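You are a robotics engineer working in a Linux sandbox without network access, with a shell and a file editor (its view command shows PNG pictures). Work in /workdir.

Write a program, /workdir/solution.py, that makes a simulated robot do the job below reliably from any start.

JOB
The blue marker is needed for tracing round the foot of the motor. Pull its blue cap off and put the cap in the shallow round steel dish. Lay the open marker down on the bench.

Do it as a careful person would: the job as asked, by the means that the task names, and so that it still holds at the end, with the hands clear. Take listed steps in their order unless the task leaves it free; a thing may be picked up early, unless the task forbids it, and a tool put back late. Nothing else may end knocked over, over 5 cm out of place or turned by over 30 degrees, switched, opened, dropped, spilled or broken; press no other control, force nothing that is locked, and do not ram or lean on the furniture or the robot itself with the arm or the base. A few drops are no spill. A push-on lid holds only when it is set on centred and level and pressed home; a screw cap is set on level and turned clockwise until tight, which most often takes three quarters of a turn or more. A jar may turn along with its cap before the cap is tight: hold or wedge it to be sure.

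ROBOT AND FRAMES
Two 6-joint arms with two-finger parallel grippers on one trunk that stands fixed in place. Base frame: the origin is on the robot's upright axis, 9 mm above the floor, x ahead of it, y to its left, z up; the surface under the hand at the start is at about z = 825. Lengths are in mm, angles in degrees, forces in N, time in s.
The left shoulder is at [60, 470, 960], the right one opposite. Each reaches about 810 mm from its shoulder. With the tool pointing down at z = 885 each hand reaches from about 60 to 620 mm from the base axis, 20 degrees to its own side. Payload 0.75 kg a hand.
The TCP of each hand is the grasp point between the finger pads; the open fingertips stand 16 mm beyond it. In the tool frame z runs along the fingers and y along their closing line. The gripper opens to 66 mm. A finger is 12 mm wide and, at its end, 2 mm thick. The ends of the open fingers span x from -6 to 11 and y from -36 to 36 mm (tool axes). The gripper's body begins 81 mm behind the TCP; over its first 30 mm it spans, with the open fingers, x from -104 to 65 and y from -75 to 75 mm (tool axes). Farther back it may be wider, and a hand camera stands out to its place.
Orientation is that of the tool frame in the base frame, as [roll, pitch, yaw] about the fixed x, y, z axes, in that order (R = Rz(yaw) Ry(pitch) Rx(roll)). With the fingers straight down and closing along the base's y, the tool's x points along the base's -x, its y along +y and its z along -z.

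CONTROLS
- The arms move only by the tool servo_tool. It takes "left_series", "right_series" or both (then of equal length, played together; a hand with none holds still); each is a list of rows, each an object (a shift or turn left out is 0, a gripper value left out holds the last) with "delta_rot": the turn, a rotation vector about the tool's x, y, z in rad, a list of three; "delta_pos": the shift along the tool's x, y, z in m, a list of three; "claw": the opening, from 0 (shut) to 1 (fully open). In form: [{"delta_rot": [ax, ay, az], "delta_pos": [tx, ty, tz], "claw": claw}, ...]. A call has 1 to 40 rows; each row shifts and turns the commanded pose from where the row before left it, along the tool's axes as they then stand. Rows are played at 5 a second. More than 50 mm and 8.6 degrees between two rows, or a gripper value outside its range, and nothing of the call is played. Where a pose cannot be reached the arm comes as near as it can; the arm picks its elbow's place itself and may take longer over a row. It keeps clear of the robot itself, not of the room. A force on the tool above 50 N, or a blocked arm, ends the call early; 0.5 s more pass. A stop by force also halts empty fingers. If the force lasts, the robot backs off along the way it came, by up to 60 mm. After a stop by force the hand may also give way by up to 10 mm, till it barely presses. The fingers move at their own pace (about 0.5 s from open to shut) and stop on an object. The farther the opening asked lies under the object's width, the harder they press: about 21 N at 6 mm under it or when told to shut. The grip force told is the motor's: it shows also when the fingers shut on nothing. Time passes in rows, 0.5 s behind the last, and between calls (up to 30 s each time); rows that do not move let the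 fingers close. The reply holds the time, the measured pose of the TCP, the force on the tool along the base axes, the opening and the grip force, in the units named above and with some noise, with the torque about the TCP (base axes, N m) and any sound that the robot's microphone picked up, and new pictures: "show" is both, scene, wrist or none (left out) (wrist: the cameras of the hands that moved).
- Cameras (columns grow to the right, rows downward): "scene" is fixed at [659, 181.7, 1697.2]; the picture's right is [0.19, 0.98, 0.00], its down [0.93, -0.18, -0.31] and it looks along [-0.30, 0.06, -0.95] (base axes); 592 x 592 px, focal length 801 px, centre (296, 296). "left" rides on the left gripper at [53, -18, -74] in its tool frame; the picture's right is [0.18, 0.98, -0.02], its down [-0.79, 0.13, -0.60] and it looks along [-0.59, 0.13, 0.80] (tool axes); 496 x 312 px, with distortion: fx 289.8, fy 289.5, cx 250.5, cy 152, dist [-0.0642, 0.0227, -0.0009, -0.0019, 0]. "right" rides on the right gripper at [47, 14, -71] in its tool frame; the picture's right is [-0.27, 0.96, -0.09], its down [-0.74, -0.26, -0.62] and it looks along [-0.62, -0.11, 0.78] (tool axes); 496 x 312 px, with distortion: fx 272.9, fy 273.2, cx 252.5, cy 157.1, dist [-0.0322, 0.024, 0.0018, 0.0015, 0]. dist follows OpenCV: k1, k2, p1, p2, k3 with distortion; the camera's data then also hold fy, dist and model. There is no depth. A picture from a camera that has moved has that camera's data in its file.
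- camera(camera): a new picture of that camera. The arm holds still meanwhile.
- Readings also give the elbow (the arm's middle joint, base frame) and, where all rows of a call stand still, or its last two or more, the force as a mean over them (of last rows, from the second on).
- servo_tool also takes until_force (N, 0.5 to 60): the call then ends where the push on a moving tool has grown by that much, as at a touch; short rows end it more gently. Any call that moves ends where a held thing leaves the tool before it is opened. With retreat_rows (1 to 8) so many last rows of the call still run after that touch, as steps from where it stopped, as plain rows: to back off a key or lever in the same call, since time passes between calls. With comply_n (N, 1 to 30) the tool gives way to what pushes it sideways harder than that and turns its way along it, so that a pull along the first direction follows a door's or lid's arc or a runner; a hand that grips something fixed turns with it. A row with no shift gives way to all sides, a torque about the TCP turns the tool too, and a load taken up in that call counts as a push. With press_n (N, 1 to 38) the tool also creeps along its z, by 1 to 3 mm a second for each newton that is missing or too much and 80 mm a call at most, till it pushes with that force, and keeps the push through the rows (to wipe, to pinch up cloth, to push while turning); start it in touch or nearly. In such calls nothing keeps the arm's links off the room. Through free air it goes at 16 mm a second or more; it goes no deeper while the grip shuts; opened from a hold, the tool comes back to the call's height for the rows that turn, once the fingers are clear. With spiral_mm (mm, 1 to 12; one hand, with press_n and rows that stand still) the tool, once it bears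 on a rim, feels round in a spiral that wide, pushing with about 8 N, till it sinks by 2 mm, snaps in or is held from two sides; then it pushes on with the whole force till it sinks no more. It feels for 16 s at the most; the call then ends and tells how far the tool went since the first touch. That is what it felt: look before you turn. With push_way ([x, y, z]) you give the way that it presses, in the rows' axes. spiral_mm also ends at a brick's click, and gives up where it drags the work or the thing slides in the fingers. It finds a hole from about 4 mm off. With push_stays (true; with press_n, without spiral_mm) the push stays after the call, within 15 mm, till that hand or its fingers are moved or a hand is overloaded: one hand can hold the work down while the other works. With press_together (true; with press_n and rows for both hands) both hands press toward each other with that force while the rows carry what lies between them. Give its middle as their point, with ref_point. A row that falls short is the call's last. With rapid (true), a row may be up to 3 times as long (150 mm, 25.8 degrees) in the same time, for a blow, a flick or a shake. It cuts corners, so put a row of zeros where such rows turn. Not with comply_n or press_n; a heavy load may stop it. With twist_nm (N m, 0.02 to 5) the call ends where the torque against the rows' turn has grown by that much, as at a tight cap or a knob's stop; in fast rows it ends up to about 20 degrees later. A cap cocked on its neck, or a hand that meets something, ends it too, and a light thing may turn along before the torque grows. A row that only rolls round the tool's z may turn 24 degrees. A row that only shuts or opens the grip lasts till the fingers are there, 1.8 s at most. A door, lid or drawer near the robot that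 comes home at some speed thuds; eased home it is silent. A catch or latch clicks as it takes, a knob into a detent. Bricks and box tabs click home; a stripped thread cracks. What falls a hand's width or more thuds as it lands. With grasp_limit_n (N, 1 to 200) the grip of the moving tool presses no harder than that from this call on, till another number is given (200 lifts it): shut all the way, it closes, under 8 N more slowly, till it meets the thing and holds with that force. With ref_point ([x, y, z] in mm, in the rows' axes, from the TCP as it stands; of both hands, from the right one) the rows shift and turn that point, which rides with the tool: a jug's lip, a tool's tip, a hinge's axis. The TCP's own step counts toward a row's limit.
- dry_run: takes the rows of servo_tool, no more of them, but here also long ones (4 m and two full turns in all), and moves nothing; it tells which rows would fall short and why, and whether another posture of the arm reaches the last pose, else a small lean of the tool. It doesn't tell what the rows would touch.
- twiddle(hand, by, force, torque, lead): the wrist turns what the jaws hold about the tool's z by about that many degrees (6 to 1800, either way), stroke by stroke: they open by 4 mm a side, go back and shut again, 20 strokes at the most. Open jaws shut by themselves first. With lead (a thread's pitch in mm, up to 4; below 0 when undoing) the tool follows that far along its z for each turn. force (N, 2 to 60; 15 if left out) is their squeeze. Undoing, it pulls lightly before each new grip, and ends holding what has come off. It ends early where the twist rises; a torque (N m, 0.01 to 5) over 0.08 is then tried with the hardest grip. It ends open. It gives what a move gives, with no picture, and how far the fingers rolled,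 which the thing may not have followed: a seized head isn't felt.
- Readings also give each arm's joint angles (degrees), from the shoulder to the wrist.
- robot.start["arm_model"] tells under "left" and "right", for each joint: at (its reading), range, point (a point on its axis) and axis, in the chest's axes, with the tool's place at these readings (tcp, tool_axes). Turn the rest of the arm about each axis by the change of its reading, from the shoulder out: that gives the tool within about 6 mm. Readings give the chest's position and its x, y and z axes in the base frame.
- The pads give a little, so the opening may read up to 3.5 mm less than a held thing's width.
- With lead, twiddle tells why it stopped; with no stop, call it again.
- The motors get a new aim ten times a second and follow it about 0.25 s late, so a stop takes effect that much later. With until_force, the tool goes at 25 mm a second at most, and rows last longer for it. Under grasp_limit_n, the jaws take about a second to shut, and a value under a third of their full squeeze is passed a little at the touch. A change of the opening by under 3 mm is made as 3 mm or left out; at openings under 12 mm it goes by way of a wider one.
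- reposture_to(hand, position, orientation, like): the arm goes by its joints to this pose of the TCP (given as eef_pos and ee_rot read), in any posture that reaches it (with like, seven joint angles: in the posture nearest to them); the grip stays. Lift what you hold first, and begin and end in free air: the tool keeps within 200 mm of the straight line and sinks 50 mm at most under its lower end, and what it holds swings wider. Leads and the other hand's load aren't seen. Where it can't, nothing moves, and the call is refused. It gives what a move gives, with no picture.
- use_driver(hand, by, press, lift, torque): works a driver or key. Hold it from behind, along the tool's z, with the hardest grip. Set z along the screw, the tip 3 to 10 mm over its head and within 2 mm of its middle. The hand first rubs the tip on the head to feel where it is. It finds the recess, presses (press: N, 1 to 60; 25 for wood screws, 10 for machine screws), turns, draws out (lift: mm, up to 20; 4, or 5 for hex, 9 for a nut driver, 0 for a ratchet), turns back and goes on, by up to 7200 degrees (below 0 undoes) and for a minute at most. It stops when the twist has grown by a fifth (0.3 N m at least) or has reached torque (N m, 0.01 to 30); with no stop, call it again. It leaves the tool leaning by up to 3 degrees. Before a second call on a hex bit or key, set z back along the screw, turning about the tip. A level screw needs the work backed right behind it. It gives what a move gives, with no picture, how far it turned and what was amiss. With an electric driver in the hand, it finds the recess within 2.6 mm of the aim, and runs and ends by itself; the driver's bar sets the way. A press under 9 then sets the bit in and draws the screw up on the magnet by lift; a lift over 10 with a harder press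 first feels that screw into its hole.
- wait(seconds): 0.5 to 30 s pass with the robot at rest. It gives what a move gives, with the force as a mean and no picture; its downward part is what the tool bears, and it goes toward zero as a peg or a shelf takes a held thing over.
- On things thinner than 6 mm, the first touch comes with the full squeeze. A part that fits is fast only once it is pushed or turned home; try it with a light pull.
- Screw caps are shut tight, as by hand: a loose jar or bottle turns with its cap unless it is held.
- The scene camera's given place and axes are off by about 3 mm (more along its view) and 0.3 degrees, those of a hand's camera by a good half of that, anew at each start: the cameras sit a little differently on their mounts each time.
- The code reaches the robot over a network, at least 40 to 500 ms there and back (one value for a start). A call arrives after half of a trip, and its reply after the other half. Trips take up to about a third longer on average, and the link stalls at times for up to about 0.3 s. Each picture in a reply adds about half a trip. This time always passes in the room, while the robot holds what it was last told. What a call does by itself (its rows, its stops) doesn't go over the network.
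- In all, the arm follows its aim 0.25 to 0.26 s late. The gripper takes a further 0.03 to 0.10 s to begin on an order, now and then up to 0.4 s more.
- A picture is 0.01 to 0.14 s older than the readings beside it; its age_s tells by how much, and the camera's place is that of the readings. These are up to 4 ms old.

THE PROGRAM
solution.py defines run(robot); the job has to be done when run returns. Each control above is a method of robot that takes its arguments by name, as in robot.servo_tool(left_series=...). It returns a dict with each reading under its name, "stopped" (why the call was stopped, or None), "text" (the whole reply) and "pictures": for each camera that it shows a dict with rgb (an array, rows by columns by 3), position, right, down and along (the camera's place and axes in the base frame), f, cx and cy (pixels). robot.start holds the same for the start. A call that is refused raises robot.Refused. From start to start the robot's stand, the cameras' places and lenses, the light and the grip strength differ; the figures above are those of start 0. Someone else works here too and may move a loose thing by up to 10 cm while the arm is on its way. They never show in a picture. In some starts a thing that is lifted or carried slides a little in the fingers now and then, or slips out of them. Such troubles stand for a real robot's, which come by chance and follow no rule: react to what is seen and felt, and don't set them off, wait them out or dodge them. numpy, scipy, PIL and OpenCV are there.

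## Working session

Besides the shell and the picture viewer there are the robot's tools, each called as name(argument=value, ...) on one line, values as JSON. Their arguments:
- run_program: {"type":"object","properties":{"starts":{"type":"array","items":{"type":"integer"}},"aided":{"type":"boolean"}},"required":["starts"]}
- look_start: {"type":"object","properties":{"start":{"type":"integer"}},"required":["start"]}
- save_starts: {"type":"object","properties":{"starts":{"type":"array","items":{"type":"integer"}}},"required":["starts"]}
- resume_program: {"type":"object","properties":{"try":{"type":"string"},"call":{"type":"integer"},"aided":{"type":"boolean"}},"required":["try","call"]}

Start 0 reads:
time: 0.0
left_eef_pos: [312.7, 455.2, 1098.0]
left_ee_rot: [179.9, -0.4, 179.8]
left_force: [-0.6, 0.5, 0.3]
left_moment: [-0.01, -0.02, 0.0]
left_opening: 66.0
left_gripper_force: 0.0
left_joint angles: [3.4, -19.4, 0.0, 102.7, -0.1, 97.2, 3.2]
left_elbow: [16.9, 473.0, 1262.9]
right_eef_pos: [289.0, 18.0, 973.0]
right_ee_rot: [-179.1, -0.4, -180.0]
right_force: [-0.7, -4.3, -0.2]
right_moment: [0.07, -0.03, 0.03]
right_opening: 66.0
right_gripper_force: 0.1
right_joint angles: [64.9, 41.7, 0.0, 43.0, 0.1, 96.4, 64.8]
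right_elbow: [164.2, -249.0, 1145.1]
chest position: [0.2, 0.2, 960.0]
chest axes: [[1.0, -0.0005, 0.0], [0.0005, 1.0, 0.0], [0.0, 0.0, 1.0]]
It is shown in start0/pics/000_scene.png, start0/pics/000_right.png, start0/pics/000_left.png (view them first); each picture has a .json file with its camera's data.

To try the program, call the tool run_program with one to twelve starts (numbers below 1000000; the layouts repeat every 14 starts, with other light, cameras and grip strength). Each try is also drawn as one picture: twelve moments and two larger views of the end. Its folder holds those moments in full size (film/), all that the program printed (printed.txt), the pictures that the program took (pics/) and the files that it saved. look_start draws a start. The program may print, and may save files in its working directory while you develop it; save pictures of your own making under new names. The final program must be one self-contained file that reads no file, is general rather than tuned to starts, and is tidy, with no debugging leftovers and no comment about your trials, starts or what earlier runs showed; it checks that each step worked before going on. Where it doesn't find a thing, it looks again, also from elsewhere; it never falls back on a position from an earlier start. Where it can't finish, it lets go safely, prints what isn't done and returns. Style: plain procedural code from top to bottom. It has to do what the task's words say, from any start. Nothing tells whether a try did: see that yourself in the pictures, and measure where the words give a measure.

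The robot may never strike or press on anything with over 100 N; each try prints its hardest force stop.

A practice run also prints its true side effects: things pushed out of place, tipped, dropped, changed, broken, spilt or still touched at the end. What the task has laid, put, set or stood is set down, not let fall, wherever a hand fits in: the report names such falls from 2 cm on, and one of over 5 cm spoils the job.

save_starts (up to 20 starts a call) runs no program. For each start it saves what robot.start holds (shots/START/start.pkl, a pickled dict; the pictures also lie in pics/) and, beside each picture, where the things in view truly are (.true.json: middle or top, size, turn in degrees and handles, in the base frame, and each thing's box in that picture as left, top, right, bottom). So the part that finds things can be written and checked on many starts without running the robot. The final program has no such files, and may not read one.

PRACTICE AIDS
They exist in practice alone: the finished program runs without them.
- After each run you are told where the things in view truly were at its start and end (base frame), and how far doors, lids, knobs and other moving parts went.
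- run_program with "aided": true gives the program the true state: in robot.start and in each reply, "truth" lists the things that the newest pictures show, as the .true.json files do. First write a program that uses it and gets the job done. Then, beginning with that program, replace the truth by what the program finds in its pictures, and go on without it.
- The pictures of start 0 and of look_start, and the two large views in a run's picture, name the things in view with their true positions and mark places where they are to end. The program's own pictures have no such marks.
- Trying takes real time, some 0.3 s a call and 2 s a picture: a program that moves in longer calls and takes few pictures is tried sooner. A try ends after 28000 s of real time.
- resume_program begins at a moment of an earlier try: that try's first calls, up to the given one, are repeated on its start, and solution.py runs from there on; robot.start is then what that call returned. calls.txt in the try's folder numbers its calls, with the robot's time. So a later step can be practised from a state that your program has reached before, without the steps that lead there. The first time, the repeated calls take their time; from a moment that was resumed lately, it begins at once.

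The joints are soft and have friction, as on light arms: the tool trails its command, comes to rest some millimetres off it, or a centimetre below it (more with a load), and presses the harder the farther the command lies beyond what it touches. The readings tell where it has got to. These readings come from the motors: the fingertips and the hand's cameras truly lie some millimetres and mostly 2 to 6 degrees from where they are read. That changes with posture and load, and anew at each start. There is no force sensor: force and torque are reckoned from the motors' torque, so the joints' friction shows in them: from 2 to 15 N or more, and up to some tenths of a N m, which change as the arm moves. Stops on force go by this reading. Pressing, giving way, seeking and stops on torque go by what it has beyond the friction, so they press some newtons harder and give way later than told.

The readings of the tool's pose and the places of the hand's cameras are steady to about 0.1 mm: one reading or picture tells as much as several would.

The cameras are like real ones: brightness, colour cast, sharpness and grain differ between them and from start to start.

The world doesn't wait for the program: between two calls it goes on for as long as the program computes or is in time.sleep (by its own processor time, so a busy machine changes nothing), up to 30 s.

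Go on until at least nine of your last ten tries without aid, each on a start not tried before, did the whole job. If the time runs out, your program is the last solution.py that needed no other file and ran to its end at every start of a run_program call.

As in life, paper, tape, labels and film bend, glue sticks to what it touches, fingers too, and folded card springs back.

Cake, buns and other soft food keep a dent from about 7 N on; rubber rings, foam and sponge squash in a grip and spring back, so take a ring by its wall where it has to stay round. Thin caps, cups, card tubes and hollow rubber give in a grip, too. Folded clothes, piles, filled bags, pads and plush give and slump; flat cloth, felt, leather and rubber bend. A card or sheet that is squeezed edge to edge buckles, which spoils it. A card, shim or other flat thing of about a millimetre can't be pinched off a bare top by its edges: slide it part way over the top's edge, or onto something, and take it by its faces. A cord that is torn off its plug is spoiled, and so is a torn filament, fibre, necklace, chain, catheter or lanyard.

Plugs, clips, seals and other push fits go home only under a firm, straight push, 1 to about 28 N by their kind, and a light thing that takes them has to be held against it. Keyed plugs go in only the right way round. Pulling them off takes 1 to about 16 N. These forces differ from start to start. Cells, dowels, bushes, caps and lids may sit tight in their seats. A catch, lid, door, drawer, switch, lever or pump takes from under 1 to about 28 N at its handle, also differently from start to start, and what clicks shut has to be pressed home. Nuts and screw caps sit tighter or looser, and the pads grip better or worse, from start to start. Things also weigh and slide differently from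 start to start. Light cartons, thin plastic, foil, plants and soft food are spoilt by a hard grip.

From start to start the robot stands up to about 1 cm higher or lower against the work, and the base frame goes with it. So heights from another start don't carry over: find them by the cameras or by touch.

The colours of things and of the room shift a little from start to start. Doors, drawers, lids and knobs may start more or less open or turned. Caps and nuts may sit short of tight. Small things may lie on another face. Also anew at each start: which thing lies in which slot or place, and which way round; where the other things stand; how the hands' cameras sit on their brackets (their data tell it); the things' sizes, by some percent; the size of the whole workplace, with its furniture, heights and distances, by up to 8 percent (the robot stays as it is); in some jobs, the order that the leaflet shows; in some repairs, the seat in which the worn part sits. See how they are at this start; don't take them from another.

```bash
cd /workdir; ls -laR . | head -50; cat start0/pics/*.json
```

```text
.:
total 16
drwxr-xr-x  4 agent agent 4096 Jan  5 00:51 .
drwxr-xr-x 22 root  root  4096 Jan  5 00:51 ..
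drwxr-xr-x  2 agent agent 4096 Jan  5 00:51 pics
drwxr-xr-x  3 agent agent 4096 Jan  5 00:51 start0

./pics:
total 8
drwxr-xr-x 2 agent agent 4096 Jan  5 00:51 .
drwxr-xr-x 4 agent agent 4096 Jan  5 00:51 ..

./start0:
total 12
drwxr-xr-x 3 agent agent 4096 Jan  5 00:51 .
drwxr-xr-x 4 agent agent 4096 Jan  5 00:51 ..
drwxr-xr-x 2 agent agent 4096 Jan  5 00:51 pics

./start0/pics:
total 944
drwxr-xr-x 2 agent agent   4096 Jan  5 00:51 .
drwxr-xr-x 3 agent agent   4096 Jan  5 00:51 ..
-rw-r--r-- 1 agent agent    275 Jan  1  1970 000_left.json
-rw-r--r-- 1 agent agent 230908 Jan  1  1970 000_left.png
-rw-r--r-- 1 agent agent    273 Jan  1  1970 000_right.json
-rw-r--r-- 1 agent agent 224913 Jan  1  1970 000_right.png
-rw-r--r-- 1 agent agent    195 Jan  1  1970 000_scene.json
-rw-r--r-- 1 agent agent 486532 Jan  1  1970 000_scene.png
{"position": [260.9, 437.0, 1171.8], "right": [-0.1768, 0.9839, 0.0244], "down": [0.7901, 0.127, 0.5996], "along": [0.5869, 0.1253, -0.7999], "f": 289.8, "cx": 250.5, "cy": 152.0, "fy": 289.5, "dist": [-0.0642, 0.0227, -0.0009, -0.0019, 0], "model": "radial", "age_s": 0.034}{"position": [242.8, 32.6, 1045.0], "right": [0.2702, 0.9603, 0.0699], "down": [0.7394, -0.2534, 0.6238], "along": [0.6168, -0.1169, -0.7784], "f": 272.9, "cx": 252.5, "cy": 157.1, "fy": 273.2, "dist": [-0.0322, 0.024, 0.0018, 0.0015, 0], "model": "radial", "age_s": 0.028}{"position": [659.0, 181.7, 1697.2], "right": [0.1853, 0.9827, 0.0], "down": [0.9344, -0.1762, -0.3096], "along": [-0.3043, 0.0574, -0.9509], "f": 801.2, "cx": 296.0, "cy": 296.0, "age_s": 0.072}
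```

View /workdir/start0/pics/000_scene.png

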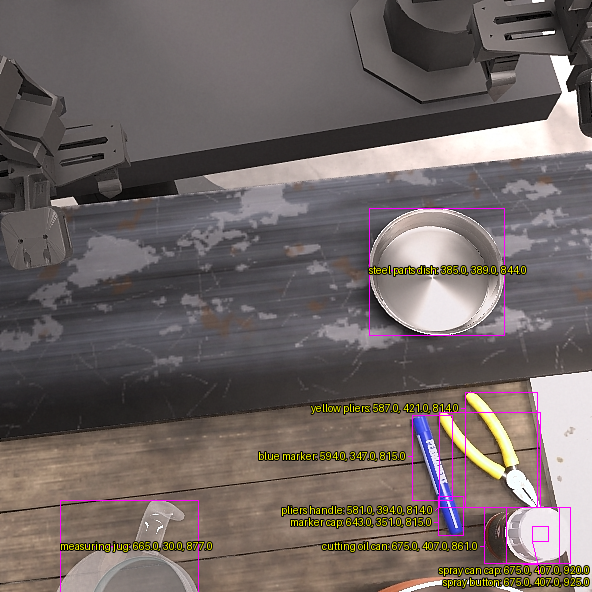

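View /workdir/start0/pics/000_right.png

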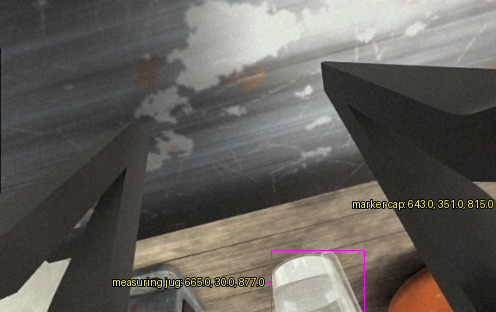

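View /workdir/start0/pics/000_left.png

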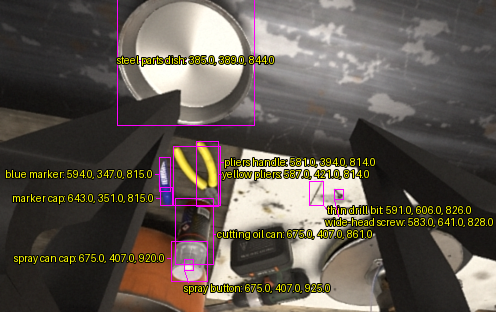

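save_starts(starts=[0,1,2,3,4,5,6,7,8,9,10,11,12,13,14,15,16,17,18,19])

```text
shots/0: start.pkl, pics/000_scene.true.json, pics/000_right.true.json, pics/000_left.true.json
shots/1: start.pkl, pics/000_scene.true.json, pics/000_right.true.json, pics/000_left.true.json
shots/2: start.pkl, pics/000_scene.true.json, pics/000_right.true.json, pics/000_left.true.json
shots/3: start.pkl, pics/000_scene.true.json, pics/000_right.true.json, pics/000_left.true.json
shots/4: start.pkl, pics/000_scene.true.json, pics/000_right.true.json, pics/000_left.true.json
shots/5: start.pkl, pics/000_scene.true.json, pics/000_right.true.json, pics/000_left.true.json
shots/6: start.pkl, pics/000_scene.true.json, pics/000_right.true.json, pics/000_left.true.json
shots/7: start.pkl, pics/000_scene.true.json, pics/000_right.true.json, pics/000_left.true.json
shots/8: start.pkl, pics/000_scene.true.json, pics/000_right.true.json, pics/000_left.true.json
shots/9: start.pkl, pics/000_scene.true.json, pics/000_right.true.json, pics/000_left.true.json
shots/10: start.pkl, pics/000_scene.true.json, pics/000_right.true.json, pics/000_left.true.json
shots/11: start.pkl, pics/000_scene.true.json, pics/000_right.true.json, pics/000_left.true.json
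shots/12: start.pkl, pics/000_scene.true.json, pics/000_right.true.json, pics/000_left.true.json
shots/13: start.pkl, pics/000_scene.true.json, pics/000_right.true.json, pics/000_left.true.json
shots/14: start.pkl, pics/000_scene.true.json, pics/000_right.true.json, pics/000_left.true.json
shots/15: start.pkl, pics/000_scene.true.json, pics/000_right.true.json, pics/000_left.true.json
shots/16: start.pkl, pics/000_scene.true.json, pics/000_right.true.json, pics/000_left.true.json
shots/17: start.pkl, pics/000_scene.true.json, pics/000_right.true.json, pics/000_left.true.json
shots/18: start.pkl, pics/000_scene.true.json, pics/000_right.true.json, pics/000_left.true.json
shots/19: start.pkl, pics/000_scene.true.json, pics/000_right.true.json, pics/000_left.true.json
```

```bash
cd /workdir; ls shots/0 shots/0/pics; cat shots/0/pics/000_scene.true.json; echo; python3 -c "
import pickle
d=pickle.load(open('shots/0/start.pkl','rb'))
for k,v in d.items():
    if k!='pictures': print(k,':',v)
for k,v in d['pictures'].items(): print(k,{a:(b if a!='rgb' else b.shape) for a,b in v.items()})
"; nproc; free -g; python3 -V; pip list 2>/dev/null
```

```text
shots/0:
pics
start.pkl

shots/0/pics:
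000_left.json
000_left.png
000_left.true.json
000_right.json
000_right.png
000_right.true.json
000_scene.json
000_scene.png
000_scene.true.json
{"time_s": 0.0, "things": [{"name": "blue marker", "centre": [594.0, 347.0, 815.0], "size": [16.0, 16.0, 118.0], "yaw": 96.0, "tilt": 90, "foot_top_z": [804.0, 826.0], "box": [412, 415, 452, 500]}, {"name": "steel parts dish", "centre": [385.0, 389.0, 844.0], "size": [150.0, 146.0, 38.0], "yaw": -99.0, "tilt": 0, "foot_top_z": [825.0, 863.0], "box": [369, 208, 504, 335]}, {"name": "yellow pliers", "centre": [587.0, 421.0, 814.0], "size": [139.0, 37.0, 14.0], "yaw": -155.0, "tilt": 0, "foot_top_z": [807.0, 821.0], "box": [465, 392, 537, 507]}, {"name": "pliers handle", "centre": [581.0, 394.0, 814.0], "moves": "turns", "axis": [0.0, 0.0, 1.0], "pivot": [619.0, 428.0, 815.0], "now": 0.0, "shut_open": [0.0, 32.0], "box": [439, 412, 540, 507]}, {"name": "measuring jug", "centre": [665.0, 30.0, 877.0], "size": [181.0, 125.0, 141.0], "yaw": 154.0, "tilt": 0, "foot_top_z": [807.0, 948.0], "handles": [[590.0, 66.0, 884.0]], "box": [60, 500, 198, 592]}, {"name": "spray can cap", "centre": [675.0, 407.0, 920.0], "size": [52.0, 49.0, 43.0], "yaw": -174.0, "tilt": 0, "foot_top_z": [898.0, 941.0], "box": [506, 507, 570, 563]}, {"name": "spray button", "centre": [675.0, 407.0, 925.0], "moves": "slides", "axis": [0.0, 0.0, -1.0], "now": -0.0, "shut_open": [0.0, 3.0], "box": [532, 526, 548, 541]}, {"name": "thin drill bit", "centre": [591.0, 606.0, 826.0], "size": [3.0, 3.0, 59.0], "yaw": 85.0, "tilt": 90, "foot_top_z": [824.0, 828.0]}, {"name": "wide-head screw", "centre": [583.0, 641.0, 828.0], "size": [10.0, 9.0, 23.0], "yaw": 138.0, "tilt": 83, "foot_top_z": [822.0, 834.0]}, {"name": "cutting oil can", "centre": [675.0, 407.0, 861.0], "size":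 [51.0, 51.0, 109.0], "yaw": -174.0, "tilt": 0, "foot_top_z": [807.0, 916.0], "box": [484, 507, 559, 563]}, {"name": "marker cap", "centre": [643.0, 351.0, 815.0], "size": [17.0, 17.0, 37.0], "yaw": 96.0, "tilt": 90, "foot_top_z": [804.0, 826.0], "box": [438, 496, 463, 535]}]}
stopped : None
text : time: 0.0
left_eef_pos: [312.7, 455.2, 1098.0]
left_ee_rot: [179.9, -0.4, 179.8]
left_force: [-0.6, 0.5, 0.3]
left_moment: [-0.01, -0.02, 0.0]
left_opening: 66.0
left_gripper_force: 0.0
left_joint angles: [3.4, -19.4, 0.0, 102.7, -0.1, 97.2, 3.2]
left_elbow: [16.9, 473.0, 1262.9]
right_eef_pos: [289.0, 18.0, 973.0]
right_ee_rot: [-179.1, -0.4, -180.0]
right_force: [-0.7, -4.3, -0.2]
right_moment: [0.07, -0.03, 0.03]
right_opening: 66.0
right_gripper_force: 0.1
right_joint angles: [64.9, 41.7, 0.0, 43.0, 0.1, 96.4, 64.8]
right_elbow: [164.2, -249.0, 1145.1]
chest position: [0.2, 0.2, 960.0]
chest axes: [[1.0, -0.0005, 0.0], [0.0005, 1.0, 0.0], [0.0, 0.0, 1.0]]
time : 0.0
left_eef_pos : [312.7, 455.2, 1098.0]
left_ee_rot : [179.9, -0.4, 179.8]
left_force : [-0.6, 0.5, 0.3]
left_moment : [-0.01, -0.02, 0.0]
left_opening : 66.0
left_gripper_force : 0.0
left_joint angles : [3.4, -19.4, 0.0, 102.7, -0.1, 97.2, 3.2]
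left_elbow : [16.9, 473.0, 1262.9]
right_eef_pos : [289.0, 18.0, 973.0]
right_ee_rot : [-179.1, -0.4, -180.0]
right_force : [-0.7, -4.3, -0.2]
right_moment : [0.07, -0.03, 0.03]
right_opening : 66.0
right_gripper_force : 0.1
right_joint angles : [64.9, 41.7, 0.0, 43.0, 0.1, 96.4, 64.8]
right_elbow : [164.2, -249.0, 1145.1]
chest position : [0.2, 0.2, 960.0]
chest axes : [[1.0, -0.0005, 0.0], [0.0005, 1.0, 0.0], [0.0, 0.0, 1.0]]
arm_model : {'left': {'at': [3.37, -19.36, 0.0, 102.66, -0.06, 97.16, 3.18], 'range': [[-175.0, 175.0], [-104.0, 70.0], [0.0, 0.0], [2.0, 178.0], [-175.0, 175.0], [-105.0, 126.0], [-175.0, 175.0]], 'point': [[60.0, 470.0, -48.1], [60.0, 470.0, 0.0], [60.0, 470.0, 0.0], [16.8, 472.5, 302.8], [215.1, 460.9, 326.1], [314.2, 455.0, 337.8], [313.4, 455.2, 233.0]], 'axis': [[0.0, 0.0, -1.0], [0.0587, 0.9983, 0.0], [0.0, 0.0, 0.0], [0.0587, 0.9983, 0.0], [-0.9915, 0.0583, -0.1167], [0.0586, 0.9983, 0.001], [0.008, -0.0015, 1.0]], 'slides': [False, False, False, False, False, False, False], 'tcp': [312.7, 455.3, 138.0], 'tool_axes': [[-1.0, 0.0023, 0.0072], [0.0023, 1.0, 0.0015], [-0.0072, 0.0015, -1.0]]}, 'right': {'at': [64.86, 41.66, 0.0, 42.97, 0.06, 96.36, 64.81], 'range': [[-175.0, 175.0], [-104.0, 70.0], [0.0, 0.0], [2.0, 178.0], [-175.0, 175.0], [-105.0, 126.0], [-175.0, 175.0]], 'point': [[60.0, -470.0, -48.0], [60.0, -470.0, 0.0], [60.0, -470.0, 0.0], [163.6, -249.2, 184.5], [248.2, -68.9, 203.3], [290.5, 21.2, 212.6], [289.6, 19.6, 107.9]], 'axis': [[0.0, 0.0, 1.0], [-0.9053, 0.4248, 0.0], [0.0, 0.0, 0.0], [-0.9053, 0.4248, 0.0], [0.423, 0.9013, 0.0935], [-0.9053, 0.4247, 0.0011], [-0.0084, -0.0153, -0.9998]], 'slides': [False, False, False, False, False, False, False], 'tcp': [288.9, 18.1, 12.9], 'tool_axes': [[-1.0, -0.0001, 0.0076], [-0.0002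, 0.9999, -0.0153], [-0.0076, -0.0153, -0.9999]]}}
scene {'position': array([ 659. ,  181.7, 1697.2]), 'right': array([0.1853, 0.9827, 0.    ]), 'down': array([ 0.9344, -0.1762, -0.3096]), 'along': array([-0.3043,  0.0574, -0.9509]), 'f': 801.2, 'cx': 296.0, 'cy': 296.0, 'age_s': 0.072, 'rgb': (592, 592, 3)}
right {'position': array([ 242.8,   32.6, 1045. ]), 'right': array([0.2702, 0.9603, 0.0699]), 'down': array([ 0.7394, -0.2534,  0.6238]), 'along': array([ 0.6168, -0.1169, -0.7784]), 'f': 272.9, 'cx': 252.5, 'cy': 157.1, 'fy': 273.2, 'dist': array([-0.0322,  0.024 ,  0.0018,  0.0015,  0.    ]), 'model': 'radial', 'age_s': 0.028, 'rgb': (312, 496, 3)}
left {'position': array([ 260.9,  437. , 1171.8]), 'right': array([-0.1768,  0.9839,  0.0244]), 'down': array([0.7901, 0.127 , 0.5996]), 'along': array([ 0.5869,  0.1253, -0.7999]), 'f': 289.8, 'cx': 250.5, 'cy': 152.0, 'fy': 289.5, 'dist': array([-0.0642,  0.0227, -0.0009, -0.0019,  0.    ]), 'model': 'radial', 'age_s': 0.034, 'rgb': (312, 496, 3)}
2
               total        used        free      shared  buff/cache   available
Mem:               3           0           3           0           0           3
Swap:              0           0           0
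Python 3.13.15
```

```bash
cd /workdir; mkdir -p view; python3 -c "
from PIL import Image, ImageDraw
for g in range(4):
    im=Image.new('RGB',(592*3,592*2))
    for i in range(6):
        s=g*6+i
        if s>19: break
        a=Image.open(f'shots/{s}/pics/000_scene.png').convert('RGB')
        ImageDraw.Draw(a).text((5,5),str(s),fill=(255,255,0))
        im.paste(a,((i%3)*592,(i//3)*592))
    im.save(f'view/scene{g}.png')
"
```

```text
(no output)
```

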